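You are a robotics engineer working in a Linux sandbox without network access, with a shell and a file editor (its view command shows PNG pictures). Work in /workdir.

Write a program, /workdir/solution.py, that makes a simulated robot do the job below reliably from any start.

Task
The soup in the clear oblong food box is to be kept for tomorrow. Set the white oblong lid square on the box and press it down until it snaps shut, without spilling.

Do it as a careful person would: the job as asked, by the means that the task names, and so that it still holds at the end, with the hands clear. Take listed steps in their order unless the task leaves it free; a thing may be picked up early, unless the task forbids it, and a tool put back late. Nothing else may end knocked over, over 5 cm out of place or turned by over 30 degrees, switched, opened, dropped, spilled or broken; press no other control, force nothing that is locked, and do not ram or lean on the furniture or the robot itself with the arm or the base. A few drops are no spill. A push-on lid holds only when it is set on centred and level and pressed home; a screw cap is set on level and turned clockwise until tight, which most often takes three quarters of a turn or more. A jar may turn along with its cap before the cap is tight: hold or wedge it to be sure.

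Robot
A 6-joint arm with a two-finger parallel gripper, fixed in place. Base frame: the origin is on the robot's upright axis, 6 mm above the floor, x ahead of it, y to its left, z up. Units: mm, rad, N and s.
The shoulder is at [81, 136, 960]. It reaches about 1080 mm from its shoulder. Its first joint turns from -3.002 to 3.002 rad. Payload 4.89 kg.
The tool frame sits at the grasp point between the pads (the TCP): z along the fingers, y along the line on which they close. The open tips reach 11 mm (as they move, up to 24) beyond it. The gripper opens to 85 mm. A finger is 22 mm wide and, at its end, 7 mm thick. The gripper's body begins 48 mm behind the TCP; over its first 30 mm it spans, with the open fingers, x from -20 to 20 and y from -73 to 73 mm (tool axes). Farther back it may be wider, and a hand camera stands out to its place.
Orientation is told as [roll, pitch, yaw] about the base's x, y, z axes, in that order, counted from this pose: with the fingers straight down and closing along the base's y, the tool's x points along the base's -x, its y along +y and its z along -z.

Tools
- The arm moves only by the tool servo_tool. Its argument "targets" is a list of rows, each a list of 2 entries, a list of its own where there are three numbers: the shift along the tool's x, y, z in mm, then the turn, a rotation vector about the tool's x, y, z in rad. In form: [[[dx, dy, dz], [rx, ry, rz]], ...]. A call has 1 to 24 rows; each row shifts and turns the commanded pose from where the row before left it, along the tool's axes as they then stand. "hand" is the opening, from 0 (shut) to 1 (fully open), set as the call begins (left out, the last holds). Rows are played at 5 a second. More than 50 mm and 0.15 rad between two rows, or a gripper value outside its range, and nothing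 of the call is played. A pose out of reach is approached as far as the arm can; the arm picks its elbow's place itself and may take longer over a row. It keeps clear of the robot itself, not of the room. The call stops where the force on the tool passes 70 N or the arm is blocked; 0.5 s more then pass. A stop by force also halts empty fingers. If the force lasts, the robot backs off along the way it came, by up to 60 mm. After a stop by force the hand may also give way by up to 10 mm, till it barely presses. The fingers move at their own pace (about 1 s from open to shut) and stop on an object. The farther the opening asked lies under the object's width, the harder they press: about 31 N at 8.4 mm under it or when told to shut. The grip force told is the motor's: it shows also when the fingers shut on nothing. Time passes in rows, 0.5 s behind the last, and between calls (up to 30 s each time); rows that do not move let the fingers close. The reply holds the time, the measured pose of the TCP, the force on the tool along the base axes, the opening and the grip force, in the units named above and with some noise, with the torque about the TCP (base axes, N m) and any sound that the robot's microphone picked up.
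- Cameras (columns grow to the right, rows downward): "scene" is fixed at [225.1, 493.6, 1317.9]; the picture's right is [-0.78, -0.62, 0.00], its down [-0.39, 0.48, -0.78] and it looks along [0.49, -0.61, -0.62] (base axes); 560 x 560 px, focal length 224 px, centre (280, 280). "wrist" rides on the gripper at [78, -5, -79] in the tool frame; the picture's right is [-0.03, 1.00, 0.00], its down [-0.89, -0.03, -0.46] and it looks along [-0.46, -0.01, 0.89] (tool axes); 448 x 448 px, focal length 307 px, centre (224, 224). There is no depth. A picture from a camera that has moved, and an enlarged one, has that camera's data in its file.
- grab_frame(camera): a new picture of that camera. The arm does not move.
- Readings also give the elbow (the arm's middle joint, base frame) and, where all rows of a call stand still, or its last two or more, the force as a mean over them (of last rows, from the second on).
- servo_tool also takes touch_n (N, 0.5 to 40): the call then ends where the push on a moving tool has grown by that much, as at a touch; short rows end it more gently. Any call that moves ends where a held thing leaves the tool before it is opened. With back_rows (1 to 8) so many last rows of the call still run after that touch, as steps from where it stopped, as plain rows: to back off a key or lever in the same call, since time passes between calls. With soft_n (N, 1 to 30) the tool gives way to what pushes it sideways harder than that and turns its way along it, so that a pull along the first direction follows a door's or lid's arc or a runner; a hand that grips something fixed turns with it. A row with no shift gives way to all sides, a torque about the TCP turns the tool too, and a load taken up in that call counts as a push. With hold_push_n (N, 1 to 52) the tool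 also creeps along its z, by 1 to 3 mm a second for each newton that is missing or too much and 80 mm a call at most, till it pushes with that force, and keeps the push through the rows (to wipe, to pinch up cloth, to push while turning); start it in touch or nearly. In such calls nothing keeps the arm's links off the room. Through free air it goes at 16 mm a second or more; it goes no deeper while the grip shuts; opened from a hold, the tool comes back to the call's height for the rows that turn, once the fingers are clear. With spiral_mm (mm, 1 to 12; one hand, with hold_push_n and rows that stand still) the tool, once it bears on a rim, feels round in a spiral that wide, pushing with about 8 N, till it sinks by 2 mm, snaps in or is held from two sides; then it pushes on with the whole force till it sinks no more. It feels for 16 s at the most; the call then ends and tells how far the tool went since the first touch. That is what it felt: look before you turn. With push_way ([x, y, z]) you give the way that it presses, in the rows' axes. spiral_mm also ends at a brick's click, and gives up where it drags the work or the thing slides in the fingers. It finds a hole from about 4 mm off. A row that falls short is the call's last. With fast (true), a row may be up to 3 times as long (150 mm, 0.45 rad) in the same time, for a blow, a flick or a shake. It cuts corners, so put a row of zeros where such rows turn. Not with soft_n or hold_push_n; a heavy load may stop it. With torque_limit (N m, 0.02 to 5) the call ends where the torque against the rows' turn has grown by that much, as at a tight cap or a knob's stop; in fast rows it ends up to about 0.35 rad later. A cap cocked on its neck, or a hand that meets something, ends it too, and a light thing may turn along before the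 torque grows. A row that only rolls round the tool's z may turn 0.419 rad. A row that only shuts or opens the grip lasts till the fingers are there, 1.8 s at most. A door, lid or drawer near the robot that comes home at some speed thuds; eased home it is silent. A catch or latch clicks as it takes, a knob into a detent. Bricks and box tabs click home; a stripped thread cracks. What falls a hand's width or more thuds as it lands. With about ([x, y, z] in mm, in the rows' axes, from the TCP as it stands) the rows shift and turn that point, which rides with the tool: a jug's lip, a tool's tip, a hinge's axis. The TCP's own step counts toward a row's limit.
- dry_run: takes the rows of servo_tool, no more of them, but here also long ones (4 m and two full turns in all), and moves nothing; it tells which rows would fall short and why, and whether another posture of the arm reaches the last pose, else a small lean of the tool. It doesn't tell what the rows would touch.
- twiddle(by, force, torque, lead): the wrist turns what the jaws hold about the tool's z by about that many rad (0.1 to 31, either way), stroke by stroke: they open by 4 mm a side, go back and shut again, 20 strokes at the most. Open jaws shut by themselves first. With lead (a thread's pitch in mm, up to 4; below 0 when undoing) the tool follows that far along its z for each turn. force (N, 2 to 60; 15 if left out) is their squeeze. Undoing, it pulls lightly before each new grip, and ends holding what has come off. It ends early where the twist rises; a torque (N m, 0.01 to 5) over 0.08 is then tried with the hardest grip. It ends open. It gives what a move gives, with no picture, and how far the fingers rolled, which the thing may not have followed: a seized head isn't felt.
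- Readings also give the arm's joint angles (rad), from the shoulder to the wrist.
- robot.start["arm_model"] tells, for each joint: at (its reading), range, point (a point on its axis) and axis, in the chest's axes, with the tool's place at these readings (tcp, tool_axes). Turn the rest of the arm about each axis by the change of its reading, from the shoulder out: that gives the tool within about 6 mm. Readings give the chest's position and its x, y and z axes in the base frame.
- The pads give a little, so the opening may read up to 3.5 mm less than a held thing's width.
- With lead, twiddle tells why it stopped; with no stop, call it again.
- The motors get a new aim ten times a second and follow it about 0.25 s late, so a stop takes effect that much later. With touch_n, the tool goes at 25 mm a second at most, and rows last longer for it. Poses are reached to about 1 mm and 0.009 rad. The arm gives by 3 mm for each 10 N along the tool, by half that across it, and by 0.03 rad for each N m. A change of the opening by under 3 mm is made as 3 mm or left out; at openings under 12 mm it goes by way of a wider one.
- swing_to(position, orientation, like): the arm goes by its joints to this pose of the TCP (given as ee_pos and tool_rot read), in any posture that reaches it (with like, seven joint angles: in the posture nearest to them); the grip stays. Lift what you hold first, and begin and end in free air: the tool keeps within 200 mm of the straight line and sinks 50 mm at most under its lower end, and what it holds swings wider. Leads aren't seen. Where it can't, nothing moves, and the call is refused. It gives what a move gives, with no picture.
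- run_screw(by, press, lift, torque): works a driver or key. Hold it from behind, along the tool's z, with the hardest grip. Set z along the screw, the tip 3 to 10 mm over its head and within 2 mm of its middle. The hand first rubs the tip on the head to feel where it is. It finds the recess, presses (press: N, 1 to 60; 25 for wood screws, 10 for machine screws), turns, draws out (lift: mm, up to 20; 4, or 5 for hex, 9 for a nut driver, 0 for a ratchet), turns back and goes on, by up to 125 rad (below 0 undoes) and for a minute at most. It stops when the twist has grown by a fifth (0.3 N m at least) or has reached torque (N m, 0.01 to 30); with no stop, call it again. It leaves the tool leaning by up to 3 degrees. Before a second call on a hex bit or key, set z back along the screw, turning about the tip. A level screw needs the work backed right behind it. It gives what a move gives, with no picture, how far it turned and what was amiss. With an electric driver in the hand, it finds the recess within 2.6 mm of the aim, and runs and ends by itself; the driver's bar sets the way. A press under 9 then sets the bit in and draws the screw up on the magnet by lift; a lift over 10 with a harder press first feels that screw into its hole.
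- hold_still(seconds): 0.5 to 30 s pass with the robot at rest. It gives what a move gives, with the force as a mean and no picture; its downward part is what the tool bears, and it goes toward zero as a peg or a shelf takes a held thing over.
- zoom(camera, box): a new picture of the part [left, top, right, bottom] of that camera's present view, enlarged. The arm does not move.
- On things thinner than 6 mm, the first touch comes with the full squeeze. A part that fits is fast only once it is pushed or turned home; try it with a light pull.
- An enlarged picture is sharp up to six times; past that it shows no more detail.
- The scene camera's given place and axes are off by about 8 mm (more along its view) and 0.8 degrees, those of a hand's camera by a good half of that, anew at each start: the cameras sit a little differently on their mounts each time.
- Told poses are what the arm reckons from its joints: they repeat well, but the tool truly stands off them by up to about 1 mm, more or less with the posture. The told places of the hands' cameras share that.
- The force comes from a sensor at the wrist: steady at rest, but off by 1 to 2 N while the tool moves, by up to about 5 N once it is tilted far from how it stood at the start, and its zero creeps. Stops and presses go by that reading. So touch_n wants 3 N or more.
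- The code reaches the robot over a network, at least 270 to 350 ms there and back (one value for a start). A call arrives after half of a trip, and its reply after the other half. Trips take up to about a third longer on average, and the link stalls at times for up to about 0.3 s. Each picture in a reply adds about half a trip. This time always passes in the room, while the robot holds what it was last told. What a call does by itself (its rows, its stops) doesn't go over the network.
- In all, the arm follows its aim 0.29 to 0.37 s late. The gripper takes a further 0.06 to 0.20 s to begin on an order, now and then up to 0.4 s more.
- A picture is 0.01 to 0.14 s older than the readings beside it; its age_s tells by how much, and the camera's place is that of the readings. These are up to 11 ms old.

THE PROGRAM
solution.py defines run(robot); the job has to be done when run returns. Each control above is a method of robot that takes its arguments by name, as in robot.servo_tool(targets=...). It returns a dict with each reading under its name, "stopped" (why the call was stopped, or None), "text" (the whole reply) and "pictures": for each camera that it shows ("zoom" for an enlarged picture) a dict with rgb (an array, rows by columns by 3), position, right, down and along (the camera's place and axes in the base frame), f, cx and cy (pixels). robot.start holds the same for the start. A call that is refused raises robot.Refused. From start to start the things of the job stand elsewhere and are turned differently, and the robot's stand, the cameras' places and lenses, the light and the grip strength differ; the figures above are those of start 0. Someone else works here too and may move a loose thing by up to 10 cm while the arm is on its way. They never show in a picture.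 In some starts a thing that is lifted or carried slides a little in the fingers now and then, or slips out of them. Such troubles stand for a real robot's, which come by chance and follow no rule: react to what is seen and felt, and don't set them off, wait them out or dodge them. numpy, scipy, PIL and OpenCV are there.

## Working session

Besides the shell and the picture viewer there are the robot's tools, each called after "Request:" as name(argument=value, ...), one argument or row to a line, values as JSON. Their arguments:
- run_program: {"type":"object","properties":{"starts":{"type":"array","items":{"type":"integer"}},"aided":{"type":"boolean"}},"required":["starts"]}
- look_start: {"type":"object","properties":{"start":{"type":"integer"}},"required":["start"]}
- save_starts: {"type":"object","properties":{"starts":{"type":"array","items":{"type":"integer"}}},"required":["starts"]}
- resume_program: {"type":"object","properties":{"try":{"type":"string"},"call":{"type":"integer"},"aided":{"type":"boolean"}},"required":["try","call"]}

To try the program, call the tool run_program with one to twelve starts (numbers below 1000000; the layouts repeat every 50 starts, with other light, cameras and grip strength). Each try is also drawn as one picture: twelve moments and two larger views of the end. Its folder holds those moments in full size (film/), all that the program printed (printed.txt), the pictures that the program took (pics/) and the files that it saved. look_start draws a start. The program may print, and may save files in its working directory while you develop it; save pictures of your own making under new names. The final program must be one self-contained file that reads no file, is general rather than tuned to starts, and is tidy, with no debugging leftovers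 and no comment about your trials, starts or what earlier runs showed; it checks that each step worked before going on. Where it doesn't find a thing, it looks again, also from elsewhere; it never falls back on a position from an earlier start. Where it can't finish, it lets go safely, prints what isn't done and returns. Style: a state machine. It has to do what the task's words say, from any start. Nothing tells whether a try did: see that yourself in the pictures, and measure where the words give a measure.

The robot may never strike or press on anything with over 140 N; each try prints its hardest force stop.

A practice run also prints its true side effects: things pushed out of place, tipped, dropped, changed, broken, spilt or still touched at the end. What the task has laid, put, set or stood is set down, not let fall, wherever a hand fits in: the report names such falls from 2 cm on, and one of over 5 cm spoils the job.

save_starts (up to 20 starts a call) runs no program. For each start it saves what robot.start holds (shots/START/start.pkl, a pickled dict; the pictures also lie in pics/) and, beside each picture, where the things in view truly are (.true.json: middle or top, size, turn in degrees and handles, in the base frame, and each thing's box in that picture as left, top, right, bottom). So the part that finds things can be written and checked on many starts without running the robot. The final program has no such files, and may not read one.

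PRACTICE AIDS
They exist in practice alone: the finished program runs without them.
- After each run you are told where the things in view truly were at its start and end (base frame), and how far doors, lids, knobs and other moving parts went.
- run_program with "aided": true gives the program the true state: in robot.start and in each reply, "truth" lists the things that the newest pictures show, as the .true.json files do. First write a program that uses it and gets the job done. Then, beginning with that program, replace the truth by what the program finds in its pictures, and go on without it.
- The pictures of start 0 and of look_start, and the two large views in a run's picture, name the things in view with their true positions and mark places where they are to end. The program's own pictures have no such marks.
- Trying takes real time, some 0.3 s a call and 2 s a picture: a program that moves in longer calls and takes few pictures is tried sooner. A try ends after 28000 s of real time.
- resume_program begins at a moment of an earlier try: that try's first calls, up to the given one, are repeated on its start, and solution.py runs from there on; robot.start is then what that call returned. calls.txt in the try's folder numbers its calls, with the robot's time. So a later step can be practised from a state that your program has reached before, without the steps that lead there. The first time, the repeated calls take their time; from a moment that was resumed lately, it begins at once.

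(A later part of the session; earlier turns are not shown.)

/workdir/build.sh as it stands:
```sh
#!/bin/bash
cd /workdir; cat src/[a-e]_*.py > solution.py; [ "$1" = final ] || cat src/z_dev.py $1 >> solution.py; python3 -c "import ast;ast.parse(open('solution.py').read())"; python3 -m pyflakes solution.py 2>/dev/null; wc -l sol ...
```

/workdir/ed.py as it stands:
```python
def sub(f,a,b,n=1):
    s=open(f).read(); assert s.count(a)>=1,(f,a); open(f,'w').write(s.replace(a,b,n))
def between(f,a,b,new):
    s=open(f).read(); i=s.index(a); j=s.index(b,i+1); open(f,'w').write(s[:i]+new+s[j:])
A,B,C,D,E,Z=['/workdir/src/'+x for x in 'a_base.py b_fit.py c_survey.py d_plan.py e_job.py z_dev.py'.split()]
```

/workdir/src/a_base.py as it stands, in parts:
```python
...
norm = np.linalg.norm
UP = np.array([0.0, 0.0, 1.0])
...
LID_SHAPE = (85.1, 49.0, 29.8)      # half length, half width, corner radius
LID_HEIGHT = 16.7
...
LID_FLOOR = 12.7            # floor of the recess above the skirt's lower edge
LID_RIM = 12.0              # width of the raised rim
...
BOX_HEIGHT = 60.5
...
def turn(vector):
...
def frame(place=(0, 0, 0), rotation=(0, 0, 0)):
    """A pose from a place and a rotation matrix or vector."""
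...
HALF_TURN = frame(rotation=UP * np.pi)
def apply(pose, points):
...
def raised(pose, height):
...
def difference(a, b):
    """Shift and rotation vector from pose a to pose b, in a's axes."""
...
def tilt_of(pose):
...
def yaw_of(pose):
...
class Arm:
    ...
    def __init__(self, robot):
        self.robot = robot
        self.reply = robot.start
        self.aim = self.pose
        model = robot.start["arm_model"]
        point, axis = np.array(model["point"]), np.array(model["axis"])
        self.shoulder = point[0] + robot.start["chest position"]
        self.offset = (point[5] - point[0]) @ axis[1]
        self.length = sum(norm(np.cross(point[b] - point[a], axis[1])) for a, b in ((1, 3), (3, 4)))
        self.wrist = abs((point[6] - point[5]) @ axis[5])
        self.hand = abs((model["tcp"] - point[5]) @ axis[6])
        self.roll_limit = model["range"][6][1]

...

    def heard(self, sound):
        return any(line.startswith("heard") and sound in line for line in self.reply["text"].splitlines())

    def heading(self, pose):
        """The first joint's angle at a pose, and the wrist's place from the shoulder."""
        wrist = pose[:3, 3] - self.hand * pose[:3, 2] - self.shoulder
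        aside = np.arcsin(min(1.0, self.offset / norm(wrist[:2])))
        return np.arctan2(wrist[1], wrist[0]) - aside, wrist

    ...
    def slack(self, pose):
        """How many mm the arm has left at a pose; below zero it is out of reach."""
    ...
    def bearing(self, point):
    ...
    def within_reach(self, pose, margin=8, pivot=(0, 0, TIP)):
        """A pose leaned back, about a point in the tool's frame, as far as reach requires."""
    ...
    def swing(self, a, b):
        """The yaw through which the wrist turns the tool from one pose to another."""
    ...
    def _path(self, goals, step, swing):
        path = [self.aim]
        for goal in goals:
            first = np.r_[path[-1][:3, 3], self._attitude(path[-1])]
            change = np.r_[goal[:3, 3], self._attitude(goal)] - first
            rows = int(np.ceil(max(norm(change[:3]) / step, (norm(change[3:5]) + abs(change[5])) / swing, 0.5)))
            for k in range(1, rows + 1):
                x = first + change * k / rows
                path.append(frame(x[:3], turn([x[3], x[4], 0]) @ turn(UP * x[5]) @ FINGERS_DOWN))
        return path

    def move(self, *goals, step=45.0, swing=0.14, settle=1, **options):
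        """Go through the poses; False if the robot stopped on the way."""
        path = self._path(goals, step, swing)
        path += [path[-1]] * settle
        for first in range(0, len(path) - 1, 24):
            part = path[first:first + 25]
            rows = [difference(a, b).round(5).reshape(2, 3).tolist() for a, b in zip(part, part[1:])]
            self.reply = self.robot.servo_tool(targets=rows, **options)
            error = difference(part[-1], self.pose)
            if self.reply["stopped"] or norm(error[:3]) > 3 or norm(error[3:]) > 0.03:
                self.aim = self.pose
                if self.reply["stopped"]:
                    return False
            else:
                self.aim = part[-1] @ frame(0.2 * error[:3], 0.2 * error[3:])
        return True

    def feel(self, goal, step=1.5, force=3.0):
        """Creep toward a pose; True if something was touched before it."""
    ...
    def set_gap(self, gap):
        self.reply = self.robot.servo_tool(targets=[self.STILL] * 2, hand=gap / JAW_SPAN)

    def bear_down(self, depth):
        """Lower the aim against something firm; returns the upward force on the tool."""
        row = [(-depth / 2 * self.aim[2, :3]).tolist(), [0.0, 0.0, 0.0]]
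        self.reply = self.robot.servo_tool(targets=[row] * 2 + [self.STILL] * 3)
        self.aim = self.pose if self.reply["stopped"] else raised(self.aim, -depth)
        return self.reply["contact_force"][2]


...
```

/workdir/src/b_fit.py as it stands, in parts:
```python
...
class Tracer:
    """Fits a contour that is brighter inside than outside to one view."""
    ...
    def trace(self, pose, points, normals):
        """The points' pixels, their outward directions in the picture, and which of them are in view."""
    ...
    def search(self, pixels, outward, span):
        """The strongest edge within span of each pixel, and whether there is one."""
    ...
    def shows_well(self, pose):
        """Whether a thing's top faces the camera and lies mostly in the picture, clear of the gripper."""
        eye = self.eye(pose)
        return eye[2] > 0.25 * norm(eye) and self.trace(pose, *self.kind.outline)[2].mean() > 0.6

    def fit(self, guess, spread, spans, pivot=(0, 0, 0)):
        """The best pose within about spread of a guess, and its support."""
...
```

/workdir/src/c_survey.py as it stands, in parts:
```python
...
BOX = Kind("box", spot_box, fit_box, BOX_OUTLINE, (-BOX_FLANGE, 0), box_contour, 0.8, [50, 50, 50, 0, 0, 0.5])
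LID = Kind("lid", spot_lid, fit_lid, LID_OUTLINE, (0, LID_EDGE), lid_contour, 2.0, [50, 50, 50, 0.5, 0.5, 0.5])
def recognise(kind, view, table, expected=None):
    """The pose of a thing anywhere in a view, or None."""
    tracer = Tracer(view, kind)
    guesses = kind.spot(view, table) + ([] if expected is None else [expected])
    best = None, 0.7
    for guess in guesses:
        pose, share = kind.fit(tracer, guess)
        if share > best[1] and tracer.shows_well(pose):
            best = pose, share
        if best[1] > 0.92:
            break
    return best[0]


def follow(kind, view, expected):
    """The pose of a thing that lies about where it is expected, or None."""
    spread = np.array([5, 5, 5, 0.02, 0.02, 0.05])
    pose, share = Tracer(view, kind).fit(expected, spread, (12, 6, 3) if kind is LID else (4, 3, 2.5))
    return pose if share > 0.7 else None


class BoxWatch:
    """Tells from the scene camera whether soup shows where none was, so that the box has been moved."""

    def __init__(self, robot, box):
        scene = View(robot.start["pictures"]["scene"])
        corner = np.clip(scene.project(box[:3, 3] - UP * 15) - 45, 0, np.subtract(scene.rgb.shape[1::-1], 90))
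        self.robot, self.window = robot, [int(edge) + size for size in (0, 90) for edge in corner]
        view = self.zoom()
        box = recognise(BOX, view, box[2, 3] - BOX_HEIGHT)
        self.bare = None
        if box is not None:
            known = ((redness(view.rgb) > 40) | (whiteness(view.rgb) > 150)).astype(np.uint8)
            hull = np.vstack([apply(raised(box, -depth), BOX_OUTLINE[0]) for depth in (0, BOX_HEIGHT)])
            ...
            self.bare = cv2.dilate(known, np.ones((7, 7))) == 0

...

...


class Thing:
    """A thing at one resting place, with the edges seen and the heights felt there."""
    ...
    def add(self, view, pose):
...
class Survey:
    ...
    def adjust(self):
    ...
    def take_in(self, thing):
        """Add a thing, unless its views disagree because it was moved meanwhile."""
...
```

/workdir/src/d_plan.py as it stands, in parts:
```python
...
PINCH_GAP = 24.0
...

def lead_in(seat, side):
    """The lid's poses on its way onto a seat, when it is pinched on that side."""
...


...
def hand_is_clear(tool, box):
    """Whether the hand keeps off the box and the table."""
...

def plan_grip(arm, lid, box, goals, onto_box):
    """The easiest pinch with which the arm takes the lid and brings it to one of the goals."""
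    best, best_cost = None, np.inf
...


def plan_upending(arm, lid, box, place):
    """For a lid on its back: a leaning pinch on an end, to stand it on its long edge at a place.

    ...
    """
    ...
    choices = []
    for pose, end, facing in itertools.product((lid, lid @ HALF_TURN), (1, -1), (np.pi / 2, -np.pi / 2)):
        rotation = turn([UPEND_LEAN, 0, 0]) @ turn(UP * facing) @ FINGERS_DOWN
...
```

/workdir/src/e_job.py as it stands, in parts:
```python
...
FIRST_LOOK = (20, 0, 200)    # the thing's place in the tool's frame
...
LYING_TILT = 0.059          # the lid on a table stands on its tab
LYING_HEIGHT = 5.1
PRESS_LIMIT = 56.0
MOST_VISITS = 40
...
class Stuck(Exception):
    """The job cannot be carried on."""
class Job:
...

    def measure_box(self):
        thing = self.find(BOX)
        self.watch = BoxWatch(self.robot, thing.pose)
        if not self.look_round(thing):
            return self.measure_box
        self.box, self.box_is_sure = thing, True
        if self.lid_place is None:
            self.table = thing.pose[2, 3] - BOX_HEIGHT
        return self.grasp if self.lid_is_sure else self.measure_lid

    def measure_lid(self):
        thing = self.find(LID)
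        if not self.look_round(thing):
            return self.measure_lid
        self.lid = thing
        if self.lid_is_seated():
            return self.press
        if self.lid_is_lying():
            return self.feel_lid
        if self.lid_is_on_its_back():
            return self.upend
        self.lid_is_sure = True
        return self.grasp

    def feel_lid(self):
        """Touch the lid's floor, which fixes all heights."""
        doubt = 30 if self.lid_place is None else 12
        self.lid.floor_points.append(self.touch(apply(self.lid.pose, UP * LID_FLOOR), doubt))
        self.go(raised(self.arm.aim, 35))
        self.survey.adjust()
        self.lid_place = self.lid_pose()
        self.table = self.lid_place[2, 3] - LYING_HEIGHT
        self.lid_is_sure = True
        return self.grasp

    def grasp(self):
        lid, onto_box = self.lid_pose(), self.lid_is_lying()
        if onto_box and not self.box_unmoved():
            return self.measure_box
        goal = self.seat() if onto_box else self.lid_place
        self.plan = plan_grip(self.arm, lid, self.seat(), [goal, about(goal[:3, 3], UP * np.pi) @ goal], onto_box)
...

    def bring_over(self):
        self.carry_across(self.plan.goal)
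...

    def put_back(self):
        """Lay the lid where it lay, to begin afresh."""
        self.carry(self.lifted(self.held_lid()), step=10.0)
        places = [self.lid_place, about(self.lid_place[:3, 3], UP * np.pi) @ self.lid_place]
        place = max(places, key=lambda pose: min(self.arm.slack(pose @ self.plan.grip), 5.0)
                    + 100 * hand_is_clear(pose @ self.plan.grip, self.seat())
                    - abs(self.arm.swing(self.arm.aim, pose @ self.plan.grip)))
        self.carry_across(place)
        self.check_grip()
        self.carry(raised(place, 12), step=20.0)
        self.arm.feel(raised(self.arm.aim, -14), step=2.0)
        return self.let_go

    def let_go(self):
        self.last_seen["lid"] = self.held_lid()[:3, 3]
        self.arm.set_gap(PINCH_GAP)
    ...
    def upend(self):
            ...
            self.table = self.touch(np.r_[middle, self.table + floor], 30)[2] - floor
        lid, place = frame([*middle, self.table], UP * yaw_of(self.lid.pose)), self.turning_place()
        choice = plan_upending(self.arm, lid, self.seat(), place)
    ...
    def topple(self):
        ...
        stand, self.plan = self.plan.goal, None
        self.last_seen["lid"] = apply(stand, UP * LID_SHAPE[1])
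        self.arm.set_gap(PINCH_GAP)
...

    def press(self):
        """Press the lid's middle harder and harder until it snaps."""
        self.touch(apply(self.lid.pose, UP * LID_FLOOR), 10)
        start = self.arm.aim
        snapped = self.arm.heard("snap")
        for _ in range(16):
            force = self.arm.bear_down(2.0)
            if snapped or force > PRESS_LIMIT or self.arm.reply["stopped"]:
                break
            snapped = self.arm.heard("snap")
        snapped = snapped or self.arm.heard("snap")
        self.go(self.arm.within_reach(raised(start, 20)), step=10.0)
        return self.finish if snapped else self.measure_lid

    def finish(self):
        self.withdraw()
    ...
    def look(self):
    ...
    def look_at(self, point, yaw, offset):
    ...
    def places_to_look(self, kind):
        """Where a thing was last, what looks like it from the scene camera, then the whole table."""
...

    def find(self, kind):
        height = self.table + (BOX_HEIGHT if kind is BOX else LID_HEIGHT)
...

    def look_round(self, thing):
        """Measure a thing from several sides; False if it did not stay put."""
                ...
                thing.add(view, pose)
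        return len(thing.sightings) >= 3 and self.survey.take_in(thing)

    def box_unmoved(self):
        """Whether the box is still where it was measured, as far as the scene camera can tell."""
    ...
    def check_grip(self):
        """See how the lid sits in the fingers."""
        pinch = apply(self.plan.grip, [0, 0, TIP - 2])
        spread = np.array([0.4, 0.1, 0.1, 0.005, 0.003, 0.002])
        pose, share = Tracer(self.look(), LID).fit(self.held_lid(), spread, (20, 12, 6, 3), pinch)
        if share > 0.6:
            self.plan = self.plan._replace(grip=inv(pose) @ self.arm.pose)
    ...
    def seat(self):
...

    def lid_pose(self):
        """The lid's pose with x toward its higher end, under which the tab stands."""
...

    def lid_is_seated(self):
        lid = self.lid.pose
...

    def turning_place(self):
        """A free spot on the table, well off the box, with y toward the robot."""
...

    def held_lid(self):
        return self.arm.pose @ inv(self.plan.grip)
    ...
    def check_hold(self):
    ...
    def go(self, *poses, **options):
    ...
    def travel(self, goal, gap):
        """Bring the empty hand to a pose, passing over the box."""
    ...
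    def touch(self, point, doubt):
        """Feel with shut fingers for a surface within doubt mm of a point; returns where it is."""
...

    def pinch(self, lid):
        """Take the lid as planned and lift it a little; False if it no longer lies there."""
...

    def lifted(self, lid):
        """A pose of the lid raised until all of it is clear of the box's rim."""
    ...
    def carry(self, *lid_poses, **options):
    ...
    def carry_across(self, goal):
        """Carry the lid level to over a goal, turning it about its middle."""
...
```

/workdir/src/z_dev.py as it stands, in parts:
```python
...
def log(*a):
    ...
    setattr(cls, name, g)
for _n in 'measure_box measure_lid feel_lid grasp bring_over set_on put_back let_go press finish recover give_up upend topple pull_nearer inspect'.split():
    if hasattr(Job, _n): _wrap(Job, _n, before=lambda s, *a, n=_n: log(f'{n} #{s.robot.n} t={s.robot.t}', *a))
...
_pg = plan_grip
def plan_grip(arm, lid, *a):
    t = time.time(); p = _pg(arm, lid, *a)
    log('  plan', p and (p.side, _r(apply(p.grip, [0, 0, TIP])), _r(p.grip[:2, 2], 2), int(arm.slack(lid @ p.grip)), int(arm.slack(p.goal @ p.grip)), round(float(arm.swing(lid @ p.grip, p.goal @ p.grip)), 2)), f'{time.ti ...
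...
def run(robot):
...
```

View /tmp/m.png

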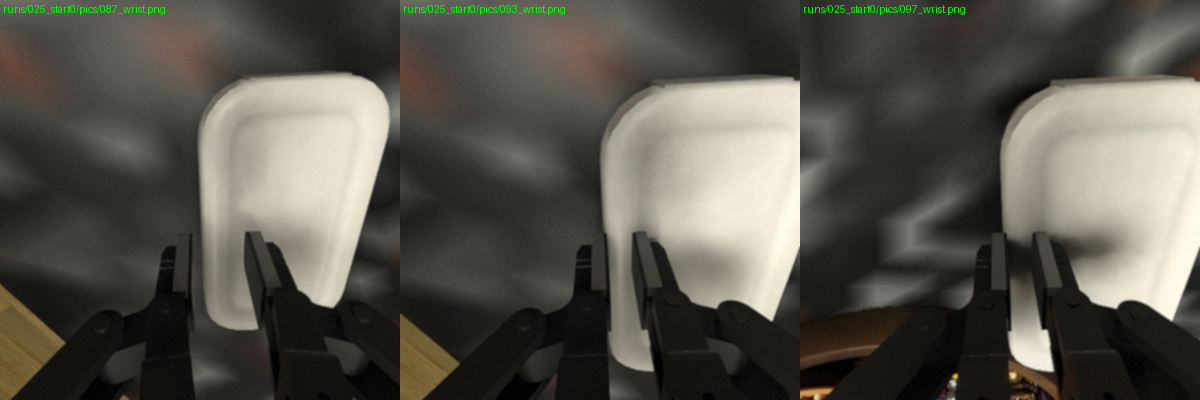

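```bash
cd /workdir && for s in 0 28; do grep -B1 -A24 "^upend" runs/026_start$s/log.txt | cut -c1-130; done
```

```text
  take_in True lid [877 -99 762] tilt 180 err [-0.2 -0.4 2.9] 0.4 slope [0.003 -0.003] rms [0.36 0.39 0.25 0.25] M [-2.0 -1.4 -6.7
upend #57 t=149.9
    #58 17 {'hand': 0.28} [853.7 -182.9 819.6] [0.002 0.579 3.026] F [-1.2 -0.5 -0.5] gap 23.5 0.1
    #60 7 {'touch_n': 3.0} [853.2 -182.2 796.3] [0.002 0.579 3.026] F [-0.1 0.1 -0.2] gap 23.5 0.1
    #61 6 {} [853.4 -182.1 789.5] [0.002 0.579 3.026] F [-0.8 0.4 -0.2] gap 23.5 0.0
    #62 2 {'hand': 0.0} [853.4 -182.1 789.6] [0.002 0.579 3.026] F [-1.0 0.0 -0.4] gap 2.9 26.0
    #63 3 {} [853.3 -182.2 805.1] [0.001 0.578 3.026] F [-0.7 0.4 -1.6] gap 2.9 26.2
    #64 5 {} [853.4 -182.5 872.7] [0.001 0.578 3.026] F [-0.5 0.2 -1.1] gap 2.9 26.1
    #65 24 {} [984.3 -139.5 872.5] [0.056 0.590 -1.832] F [-0.8 0.5 0.0] gap 2.9 25.9
    #66 24 {} [975.3 -35.7 876.7] [0.234 0.051 -0.396] F [-0.3 0.6 -0.8] gap 2.9 26.1
    #67 8 {} [956.5 -23.3 876.4] [0.048 0.054 -0.108] F [0.1 0.3 -1.2] gap 2.9 25.6
    #68 14 {} [919.5 -18.1 849.9] [0.007 -0.993 -0.127] F [-1.2 1.1 -0.4] gap 2.9 25.5
    #69 4 {} [919.7 -18.2 826.0] [0.007 -0.993 -0.127] F [-1.0 1.4 -1.2] gap 2.9 26.0
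    #70 13 {'touch_n': 3.0} [920.1 -18.1 816.5] [0.005 -0.993 -0.126] F [-0.8 0.2 0.2] gap 3.1 25.4
  #70 STOP stopped in row 9: the force on the tool changed by as much as was aske [] [-0.8 0.2 0.2]
topple #70 t=189.4
    #71 2 {'hand': 0.28} [920.1 -18.1 816.5] [0.005 -0.993 -0.126] F [-0.9 0.1 -0.3] gap 24.0 0.1
    #72 7 {} [878.4 -13.2 843.2] [0.005 -0.993 -0.126] F [-0.7 1.1 -0.9] gap 24.0 0.0
    #73 17 {'hand': 0.0} [974.8 -111.0 864.8] [0.000 -0.077 -0.120] F [-0.5 0.1 0.2] gap 0.0 24.5
    #74 12 {} [923.8 -104.8 864.9] [0.000 0.000 -0.120] F [0.2 -0.1 0.0] gap 0.0 25.0
measure_lid #74 t=201.7
    #75 6 {'hand': 1.0} [916.1 -103.5 970.5] [0.000 -0.003 -0.120] F [0.2 0.7 -1.2] gap 85.2 0.1
    #77 16 {'hand': 1.0} [886.7 -52.6 893.0] [0.005 0.000 1.784] F [0.3 0.1 -0.7] gap 85.2 0.0
    #79 16 {'hand': 1.0} [903.2 -67.1 887.7] [0.003 0.001 -0.117] F [-0.6 0.7 -0.1] gap 85.2 0.1
    #81 16 {'hand': 1.0} [822.7 -111.0 893.7] [0.000 -0.005 -2.010] F [-0.5 0.7 -0.8] gap 85.2 0.0
  take_in True lid [865 -92 767] tilt 3 err [-0.2 -0.8 0.0] -0.3 slope [-0.057 -0.002] rms [0.29 0.24 0.19 0.25] M [-2.0 -1.4 -6.7
  take_in True lid [776 -204 768] tilt 180 err [-0.3 -0.3 2.0] 0.3 slope [0.004 -0.001] rms [0.42 0.25 0.35 0.29] M [-0.9 0.8 -3.5
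upend #79 t=194.1
    #80 22 {'hand': 0.28} [811.4 -125.6 825.0] [-0.003 0.579 -0.277] F [1.2 -2.1 0.0] gap 24.5 0.0
    #82 7 {'touch_n': 3.0} [811.0 -126.0 801.3] [-0.003 0.578 -0.277] F [1.9 -1.7 -0.3] gap 24.5 0.1
    #83 6 {} [811.1 -125.9 795.7] [-0.003 0.578 -0.277] F [1.5 -1.7 -0.1] gap 24.5 0.1
    #84 2 {'hand': 0.0} [811.3 -125.9 795.8] [0.000 0.583 -0.276] F [1.8 -1.9 -0.3] gap 2.8 16.6
    #85 3 {} [811.5 -125.9 810.6] [0.002 0.583 -0.276] F [2.0 -1.8 -1.2] gap 2.8 17.1
    #86 5 {} [811.5 -125.8 877.8] [0.002 0.564 -0.276] F [1.5 -2.1 -0.6] gap 2.8 16.9
    #87 5 {} [865.5 -141.4 880.3] [0.024 0.344 -0.263] F [0.4 -0.9 -0.6] gap 2.8 17.2
    #88 14 {} [823.4 -129.0 854.3] [-0.004 -0.991 -0.278] F [-1.5 1.0 0.0] gap 2.8 16.7
    #89 4 {} [823.6 -129.0 831.0] [-0.002 -0.990 -0.278] F [-1.5 1.0 0.3] gap 2.8 17.4
    #90 13 {'touch_n': 3.0} [823.6 -128.9 820.6] [-0.004 -0.990 -0.278] F [-1.6 1.3 0.7] gap 3.1 16.9
  #90 STOP stopped in row 10: the force on the tool changed by as much as was ask [] [-1.6 1.3 0.7]
topple #90 t=222.2
    #91 2 {'hand': 0.28} [823.6 -128.9 820.6] [-0.004 -0.990 -0.278] F [-1.3 1.2 0.4] gap 23.9 0.1
    #92 6 {} [783.5 -116.8 847.6] [-0.004 -0.990 -0.278] F [-1.4 1.6 0.0] gap 23.9 0.1
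    #93 17 {'hand': 0.0} [865.7 -229.2 870.4] [0.000 -0.002 -0.274] F [0.2 -0.1 0.0] gap 0.0 17.3
    #94 12 {} [814.2 -215.0 870.3] [0.000 -0.002 -0.274] F [0.2 0.1 0.2] gap 0.0 17.8
measure_lid #94 t=234.2
    #95 6 {'hand': 1.0} [806.5 -213.6 976.0] [0.003 -0.002 -0.276] F [0.2 -0.1 -0.2] gap 85.2 0.0
    #97 16 {'hand': 1.0} [789.4 -156.4 899.0] [0.004 -0.002 1.634] F [-0.2 0.3 -0.1] gap 85.2 0.1
    #99 16 {'hand': 1.0} [802.9 -173.1 893.3] [0.002 0.000 -0.265] F [-0.1 0.4 0.1] gap 85.2 0.0
    #101 16 {'hand': 1.0} [717.4 -205.4 899.0] [-0.002 0.004 -2.166] F [-0.2 0.0 0.0] gap 85.2 0.0
  take_in True lid [762 -192 773] tilt 3 err [-0.3 -0.4 -0.6] -0.0 slope [-0.058 0.000] rms [0.21 0.24 0.42 0.42] M [-0.8 0.8 -3.5
feel_lid #102 t=251.2
    #103 18 {'hand': 0.0} [761.7 -191.6 813.5] [0.002 0.004 -0.270] F [0.4 0.2 0.6] gap 0.0 17.3
```

```bash
cd /workdir && python3 - <<'EOF'
from ed import *
sub(B,'''        """Whether a thing's top faces the camera and lies mostly in the picture, clear of the gripper."""
        eye = self.eye(pose)
        return eye[2] > 0.25 * norm(eye) and self.trace(pose, *self.kind.outline)[2].mean() > 0.6''','''        """Whether a thing faces the camera and is large in the picture, mostly clear of the gripper."""
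        eye, seen = self.eye(pose), self.trace(pose, *self.kind.outline)[2]
        return eye[2] > 0.25 * norm(eye) and self.view.focal > 0.6 * norm(eye) and seen.mean() > 0.6''')
sub(C,"best = None, 0.7","best = None, 0.66")
sub(C,"> 0.65","> 0.62")
sub(C,"return pose if share > 0.7 else None","return pose if share > 0.6 else None")
between(C,"def follow","class BoxWatch",'''def still_lies_at(view, lid):
    """Whether a view shows the lid at that pose."""
    pose, support = Tracer(view, LID).fit(lid, [5, 5, 5, 0.02, 0.02, 0.05], (12, 6, 3))
    return support > 0.55 and norm(difference(lid, pose)[:2]) < 3.5


''')
sub(C,"""        pose, share = kind.fit(tracer, guess)
        if share > best[1] and tracer.shows_well(pose):
            best = pose, share""","""        pose, support = kind.fit(tracer, guess)
        if support > best[1] and tracer.shows_well(pose):
            best = pose, support""")
between(A,"    def heard(self","    def heading",'''    def _servo(self, rows, **options):
        self.reply = self.robot.servo_tool(targets=rows, **options)
        self.snapped |= any(line.startswith("heard") and "snap" in line for line in self.reply["text"].splitlines())

''')
sub(A,"            self.reply = self.robot.servo_tool(targets=rows, **options)","            self._servo(rows, **options)")
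sub(A,"self.reply = self.robot.servo_tool(targets=[self.STILL] * 2, hand","self._servo([self.STILL] * 2, hand")
sub(A,"self.reply = self.robot.servo_tool(targets=[row] * 2 + [self.STILL] * 3)","self._servo([row] * 2 + [self.STILL] * 3)")
sub(A,"        self.aim = self.pose\n        model","        self.aim = self.pose\n        self.snapped = False\n        model")

between(E,"    def measure_box","    def bring_over",'''    def measure_box(self):
        for thing in self.search(BOX):
            self.watch = BoxWatch(self.robot, thing.pose)
            if self.look_round(thing):
                break
        self.box, self.box_is_sure = thing, True
        if self.lid_place is None:
            self.table = thing.pose[2, 3] - BOX_HEIGHT
        return self.grasp if self.lid_is_sure else self.measure_lid

    def measure_lid(self):
        self.lid = next(thing for thing in self.search(LID) if self.look_round(thing))
        if self.lid_is_seated():
            return self.finish if self.arm.snapped and self.presses else self.press
        self.arm.snapped, self.presses = False, 0
        if not self.lid_is_on_table():
            return self.fetch
        return self.feel_lid if abs(self.lid.pose[2, 0]) > LYING_TILT / 2 else self.upend

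    def feel_lid(self):
        """Touch the lid's floor, which fixes all heights."""
        doubt = 30 if self.lid_place is None else 12
        self.lid.floor_points.append(self.touch(apply(self.lid.pose, UP * LID_FLOOR), doubt))
        self.go(raised(self.arm.aim, 35))
        self.survey.adjust()
        if self.lid_place is None:
            self.lid_place = self.lying_lid()
        self.table = self.lying_lid()[2, 3] - LYING_HEIGHT
        self.lid_is_sure = True
        return self.grasp

    def grasp(self):
        if not self.box_unmoved():
            return self.measure_box
        lid = self.lying_lid()
        self.plan = plan_grip(self.arm, lid, self.seat(), self.seat(), onto_box=True)
        if self.plan is None:
            return self.fetch
        return self.bring_over if self.pick_up(lid) else self.measure_lid

''')
sub(E,"    def put_back(self):",'''    def fetch(self):
        """Pick up a lid that lies askew or awkwardly, to lay it down properly."""
        self.box_is_sure = False
        self.plan = plan_grip(self.arm, self.lid.pose, self.seat(), self.free_place(), onto_box=False)
        if self.plan is None:
            raise Stuck("no grip on it is within reach")
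        return self.put_back if self.pick_up(self.lid.pose) else self.measure_lid

    def put_back(self):''')
between(E,"    def put_back","    def let_go",'''    def put_back(self):
        """Lay the lid on the table, to begin afresh."""
        def effort(place):
            tool = place @ self.plan.grip
            return not hand_is_clear(tool, self.seat()), self.arm.slack(tool) < 2, abs(self.arm.swing(self.arm.aim, tool))

        self.carry(self.lifted(self.held_lid()), step=10.0)
        place = min(both_ways(self.free_place()), key=effort)
        self.carry_across(place)
        self.check_grip()
        self.carry(raised(place, 16), step=20.0)
        self.arm.feel(raised(self.arm.aim, -24), step=2.0)
        return self.let_go

''')
between(E,"        lid, place = frame([*middle","        self.carry_across(place)\n        self.carry(*",'''        lid = frame([*middle, self.table], UP * yaw_of(self.lid.pose))
        spot = self.free_place(room=245)[:2, 3]
        place = frame([*spot, self.table], UP * (self.arm.bearing(spot) + np.pi / 2)) @ frame([0, -TOPPLE_RUN, 0])
        choice = plan_upending(self.arm, lid, self.seat(), place)
        if choice is None:
            raise Stuck("it lies on its back and cannot be turned over there")
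        lid, self.plan = choice
        if not self.pick_up(lid):
            return self.measure_lid
''')
sub(E,"apply(stand, UP * LID_SHAPE[1])","apply(stand, UP * TOPPLE_RUN)")
sub(E,"PRESS_LIMIT = 56.0","TOPPLE_RUN = 75.0           # how far from where it stood a toppled lid comes to lie\nPRESS_LIMITS = (54.0, 58.0, 62.0)")
between(E,"    def press(self)","    def finish",'''    def press(self):
        """Press the lid's middle harder and harder until it snaps."""
        if self.presses == len(PRESS_LIMITS):
            raise Stuck("it sits on the box but no snap was heard under a firm push")
        self.touch(apply(self.lid.pose, UP * LID_FLOOR), 10)
        start, limit = self.arm.aim, PRESS_LIMITS[self.presses]
        self.presses += 1
        for _ in range(18):
            snapped = self.arm.snapped
            if self.arm.bear_down(2.0) > limit or snapped or self.arm.reply["stopped"]:
                break
        self.go(self.arm.within_reach(raised(start, 20)), step=10.0)
        return self.measure_lid

''')
between(E,"    def find(self","    def look_round",'''    def search(self, kind):
        """Look from place to place, and yield each thing that seems to be of that kind."""
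        height = self.table + (BOX_HEIGHT if kind is BOX else LID_HEIGHT)
        for point, yaw in itertools.chain(self.places_to_look(kind), self.places_to_look(kind)):
            view = self.look_at(np.r_[point[:2], height], yaw, FIRST_LOOK)
            pose = recognise(kind, view, self.table)
            if pose is not None:
                thing = Thing(kind, pose)
                thing.add(view, pose)
                yield thing
        raise Stuck(f"the {kind.name} is nowhere to be seen")

''')
sub(E,"        return len(thing.sightings) >= 3 and self.survey.take_in(thing)","""        if len(thing.sightings) < 3 or not self.survey.take_in(thing):
            return False
        self.last_seen[thing.kind.name] = thing.pose[:3, 3]
        return True""")
sub(E,"pose, share = Tracer","pose, support = Tracer"); sub(E,"if share > 0.6:","if support > 0.6:")
between(E,"    def lid_pose","    def lid_is_seated",'''    def lid_is_on_table(self):
        return tilt_of(self.lid.pose) < LYING_TILT + 0.04 and self.lid.pose[2, 3] < self.table + LYING_HEIGHT + 20

''')
between(E,"    def turning_place","    def held_lid",'''    def lying_lid(self):
        """The pose of the lid on the table, with x toward its higher end, under which the tab stands."""
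        lid = self.lid.pose if self.lid.pose[2, 0] > 0 else self.lid.pose @ HALF_TURN
        rotation = turn(UP * yaw_of(lid)) @ turn([0, -LYING_TILT, 0])
        return frame(apply(lid, UP * LID_FLOOR), rotation) @ frame(UP * -LID_FLOOR)

    def free_place(self, room=180.0):
        """A level pose for the lid where it first lay, with at least that room to the box's middle."""
        lid = self.lid.pose if self.lid_place is None else self.lid_place
        away = lid[:2, 3] - self.box.pose[:2, 3]
        spot = lid[:2, 3] + away * max(0.0, room / norm(away) - 1)
        return frame([*spot, self.table + LYING_HEIGHT], UP * yaw_of(lid))

''')
between(E,"    def pinch(self","    def lifted",'''    def pick_up(self, lid):
        """Pinch the lid as planned and lift it; False if it no longer lies there."""
        self.lid_is_sure = False
        pick = lid @ self.plan.grip
        self.travel(frame(lid[:3, 2] * 30) @ pick, PINCH_GAP)
        if not still_lies_at(self.look(), self.lid.pose):
            self.plan = None
            return False
        if self.arm.feel(frame(lid[:3, 2] * 6) @ pick, step=4.0):
            raise Setback
        self.go(pick, step=2.0, settle=2)
        self.arm.set_gap(0)
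        self.check_hold()
        self.carry(raised(lid, 15), step=8.0)
        self.check_grip()
        self.carry(self.lifted(lid), step=20.0)
        return True

''')
sub(E,'''        """See how the lid sits in the fingers."""
''','''        """See how the lid sits in the fingers, if they hold it by its rim."""
        if self.arm.gap < LID_RIM - 4:
            return
''')
sub(D,"def plan_grip(arm, lid, box, goals, onto_box):","def plan_grip(arm, lid, box, place, onto_box):")
sub(D,"brings it to one of the goals.","brings it to a place; or None.")
sub(D,"for goal in goals:","for goal in both_ways(place):")
sub(D,"itertools.product((lid, lid @ HALF_TURN),","itertools.product(both_ways(lid),")
sub(D,"def lead_in(","def both_ways(pose):\n    return pose, pose @ HALF_TURN\n\n\ndef lead_in(")
sub(Z,"upend topple","upend topple fetch")
sub(Z,"def plan_grip(arm, lid, *a):","def plan_grip(arm, lid, *a, **k):"); sub(Z,"_pg(arm, lid, *a)","_pg(arm, lid, *a, **k)")
EOF
cat > exp/drop1.py <<'EOF'
def _DEV(job):
    rng=np.random.default_rng(int(job.arm.pose[0,3]*10+job.arm.pose[1,3]*100+1e5)); left=[3]; orig=job.carry_across
    def across(goal):
        if left[0] and norm(goal[:2,3]-job.box.pose[:2,3])<5:
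            left[0]-=1
            s=job.held_lid(); d=s[:2,3]-goal[:2,3]; r=rng.uniform(35,115); k=r/norm(d)
            sw=job.arm.swing(job.arm.aim,job.lifted(goal)@job.plan.grip)
            orig(frame([*(d*k),0])@goal@frame(rotation=UP*-sw*k)); log(f'dropped #{int(r)}')
            job.arm.set_gap(15); job.arm.set_gap(0); raise Setback
        orig(goal)
    job.carry_across=across
    job.run()
EOF
./build.sh exp/drop1.py
```

```text
1160 solution.py
```

Request:
run_program(
  starts=[53,54,55,57,58,60,62,64],
  aided=true,
)

```text
start 53: the program ran to its end; ended at 809 s after 359 calls; force stops 0; side effects: none; picture: runs/027_start53/film.png
truly, at the start (base frame, mm): food box middle [970.0, 306.0, 780.0], turned 93.0 degrees; lid middle [963.0, -130.0, 764.0], turned -75.0 degrees
truly, at the end (base frame, mm): food box middle [974.0, 309.0, 780.0], turned 93.0 degrees
The lid is on the box and has snapped shut.

start 54: the program ran to its end; ended at 630 s after 287 calls; force stops 0; side effects: none; picture: runs/027_start54/film.png
truly, at the start (base frame, mm): food box middle [931.0, 113.0, 791.0], turned -145.0 degrees
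truly, at the end (base frame, mm): food box middle [932.0, 110.0, 791.0], turned -145.0 degrees; lid middle [932.0, 110.0, 821.0], turned 35.0 degrees
The lid is on the box and has snapped shut.

start 55: the program ran to its end; ended at 571 s after 256 calls; force stops 0; side effects: none; picture: runs/027_start55/film.png
truly, at the start (base frame, mm): food box middle [925.0, 171.0, 786.0], turned 76.0 degrees
truly, at the end (base frame, mm): food box middle [929.0, 172.0, 786.0], turned 76.0 degrees
The lid is on the box and has snapped shut.

start 57: the program ran to its end; ended at 800 s after 370 calls; force stops 0; side effects: none; picture: runs/027_start57/film.png
truly, at the start (base frame, mm): food box middle [872.0, 412.0, 799.0], turned -58.0 degrees
truly, at the end (base frame, mm): food box middle [875.0, 416.0, 800.0], turned -58.0 degrees
The lid is on the box and has snapped shut.

start 58: the program ran to its end; ended at 687 s after 309 calls; force stops 0; side effects: none; picture: runs/027_start58/film.png
truly, at the start (base frame, mm): food box middle [875.0, -22.0, 798.0], turned 111.0 degrees
truly, at the end (base frame, mm): food box middle [878.0, -18.0, 798.0], turned 110.0 degrees
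The lid is on the box and has snapped shut.

start 60: the program ran to its end; ended at 533 s after 244 calls; force stops 0; side effects: none; picture: runs/027_start60/film.png
truly, at the start (base frame, mm): food box middle [912.0, 125.0, 787.0], turned 40.0 degrees
truly, at the end (base frame, mm): food box middle [913.0, 120.0, 787.0], turned 40.0 degrees; lid middle [913.0, 120.0, 816.0], turned 40.0 degrees
The lid is on the box and has snapped shut.

start 62: the program ran to its end; ended at 173 s after 79 calls; force stops 0; side effects: none; picture: runs/027_start62/film.png
truly, at the start (base frame, mm): food box middle [902.0, 138.0, 781.0], turned 44.0 degrees
truly, at the end (base frame, mm): food box middle [901.0, 139.0, 781.0], turned 44.0 degrees
Not done: the lid is not snapped shut on the box, because it lies on its back and cannot be turned over there.

start 64: the program ran to its end; ended at 491 s after 229 calls; force stops 0; side effects: none; picture: runs/027_start64/film.png
truly, at the start (base frame, mm): food box middle [907.0, 134.0, 792.0], turned 147.0 degrees
truly, at the end (base frame, mm): food box middle [907.0, 139.0, 792.0], turned 147.0 degrees
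The lid is on the box and has snapped shut.
```

```bash
cd /workdir && python3 sm.py runs/027*
```

```text
027_start53 B L f G c SLIP RECOVER#32 r L f G B G (grip 0.96 2.7) SLIP RECOVER#63 r L f G B G (grip 0.56 0.0) c SLIP RECOVER#96 r L f G B G SLIP RECOVER#128 r L f G B G c DROPPED RECOVER#163 r L <tilt 11 err -0.0 0.3 1.1 -0.2> FETCH PUTBACK#182 r L f G B G (grip 0.54 0.0) SLIP RECOVER#219 r L f G B G SLIP RECOVER#251 r L f G B G SLIP RECOVER#283 r L f G B G c S -6.8 r L P snap25 L DONE (359 calls)
027_start54 B ?b L f G blind c DROPPED RECOVER#33 r L f G B G SLIP RECOVER#64 r L f G B G c DROPPED RECOVER#98 r L <tilt 40 err -0.3 0.2 0.8 -0.2> FETCH {14,0,-0.08} PUTBACK#116 (grip 0.42 0.0) r L f G B ?b G c DROPPED RECOVER#155 r L <tilt 37 err 0.1 0.0 1.3 -0.1> FETCH (grip 0.89 2.8) PUTBACK#174 (grip 0.99 3.7) r L f G B G SLIP RECOVER#210 r L f G B G c S -7.9 r L P snap35 L DONE (287 calls)
027_start55 B L f G c DROPPED RECOVER#35 r L <tilt 21 err -0.2 0.5 -0.4 0.5> FETCH PUTBACK#54 r L f G B G c DROPPED RECOVER#94 r L <tilt 20 err 0.0 0.5 0.1 -0.2> FETCH PUTBACK#113 r L f G B G c DROPPED RECOVER#153 r L <tilt 12 err -0.1 -0.2 0.1 -0.0> FETCH PUTBACK#172 r L f G B G c S -7.0 r L P snap37 L DONE (256 calls)
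027_start57 B L f G (grip 0.6 0.0) c DROPPED RECOVER#34 r L <tilt 40 err 0.4 0.1 1.2 -0.2> FETCH {14,0,0.08} PUTBACK#52 (grip 0.84 4.1) r L f G B G SLIP RECOVER#89 r L f G B G c DROPPED RECOVER#124 r L <tilt 41 err 0.4 0.2 0.1 -0.6> FETCH PUTBACK#142 (grip 0.97 3.6) r L f G B G c DROPPED RECOVER#182 r L <tilt 40 err 0.0 0.0 0.8 -0.1> FETCH SLIP RECOVER#200 r L <tilt 40 err 0.0 -0.6 1.1 -0.2> FETCH {0,0,0.12} (grip 0.67 1.5) PUTBACK#219 (grip 0.81 4.2) r L f G B G (grip 0.64 1.0) SLIP RECOVER#256 r L f G B G SLIP RECOVER#288 r L f G B G c S -6.9 r L P snap45 L DONE (370 calls)
027_start58 B L f G SLIP RECOVER#31 r L f G B G c SLIP RECOVER#64 r L f G B G c DROPPED RECOVER#99 r L <tilt 25 err -0.4 0.9 -0.4 0.4> FETCH PUTBACK#118 r L f G B G SLIP RECOVER#153 r L f G B G c DROPPED RECOVER#187 r L <tilt 20 err 0.1 1.0 -0.4 0.0> FETCH PUTBACK#206 SLIP RECOVER#208 r L f G B G SLIP RECOVER#240 r L f G B G c S -7.8 r L P snap6 L DONE (309 calls)
027_start60 B L f G c DROPPED RECOVER#34 r L <tilt 15 err -0.4 0.4 0.0 -0.2> FETCH PUTBACK#52 r L f G B G c DROPPED RECOVER#92 r L <tilt 18 err -0.5 0.6 -0.4 -0.1> FETCH PUTBACK#110 r L f G B G c DROPPED RECOVER#150 r L <tilt 43 err 0.3 1.3 1.0 -0.1> FETCH {-28,0,0.08} (grip 0.54 0.0) PUTBACK#168 (grip 0.59 0.0) r L f G B G c S -7.3 r L P snap13 L DONE (244 calls)
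027_start62 B L f G c DROPPED RECOVER#34 r L f G B G {0,-0.13,-0.08} (grip 0.64 0.4) c DROPPED RECOVER#68 r L <tilt 180 err 1.0 -0.9 4.6 -0.4> UPEND GIVEUP#78 it lies on its back and cannot be turned over there (79 calls)
027_start64 B L f G c DROPPED RECOVER#34 r L f G B G c DROPPED RECOVER#69 r L <tilt 41 err -0.4 0.9 -0.3 -0.4> FETCH PUTBACK#87 r L f G B G c DROPPED RECOVER#126 r L <tilt 28 err -0.4 1.1 0.8 -0.0> FETCH PUTBACK#144 r L f G B G c S -8.0 r L P snap45 L DONE (229 calls)
```

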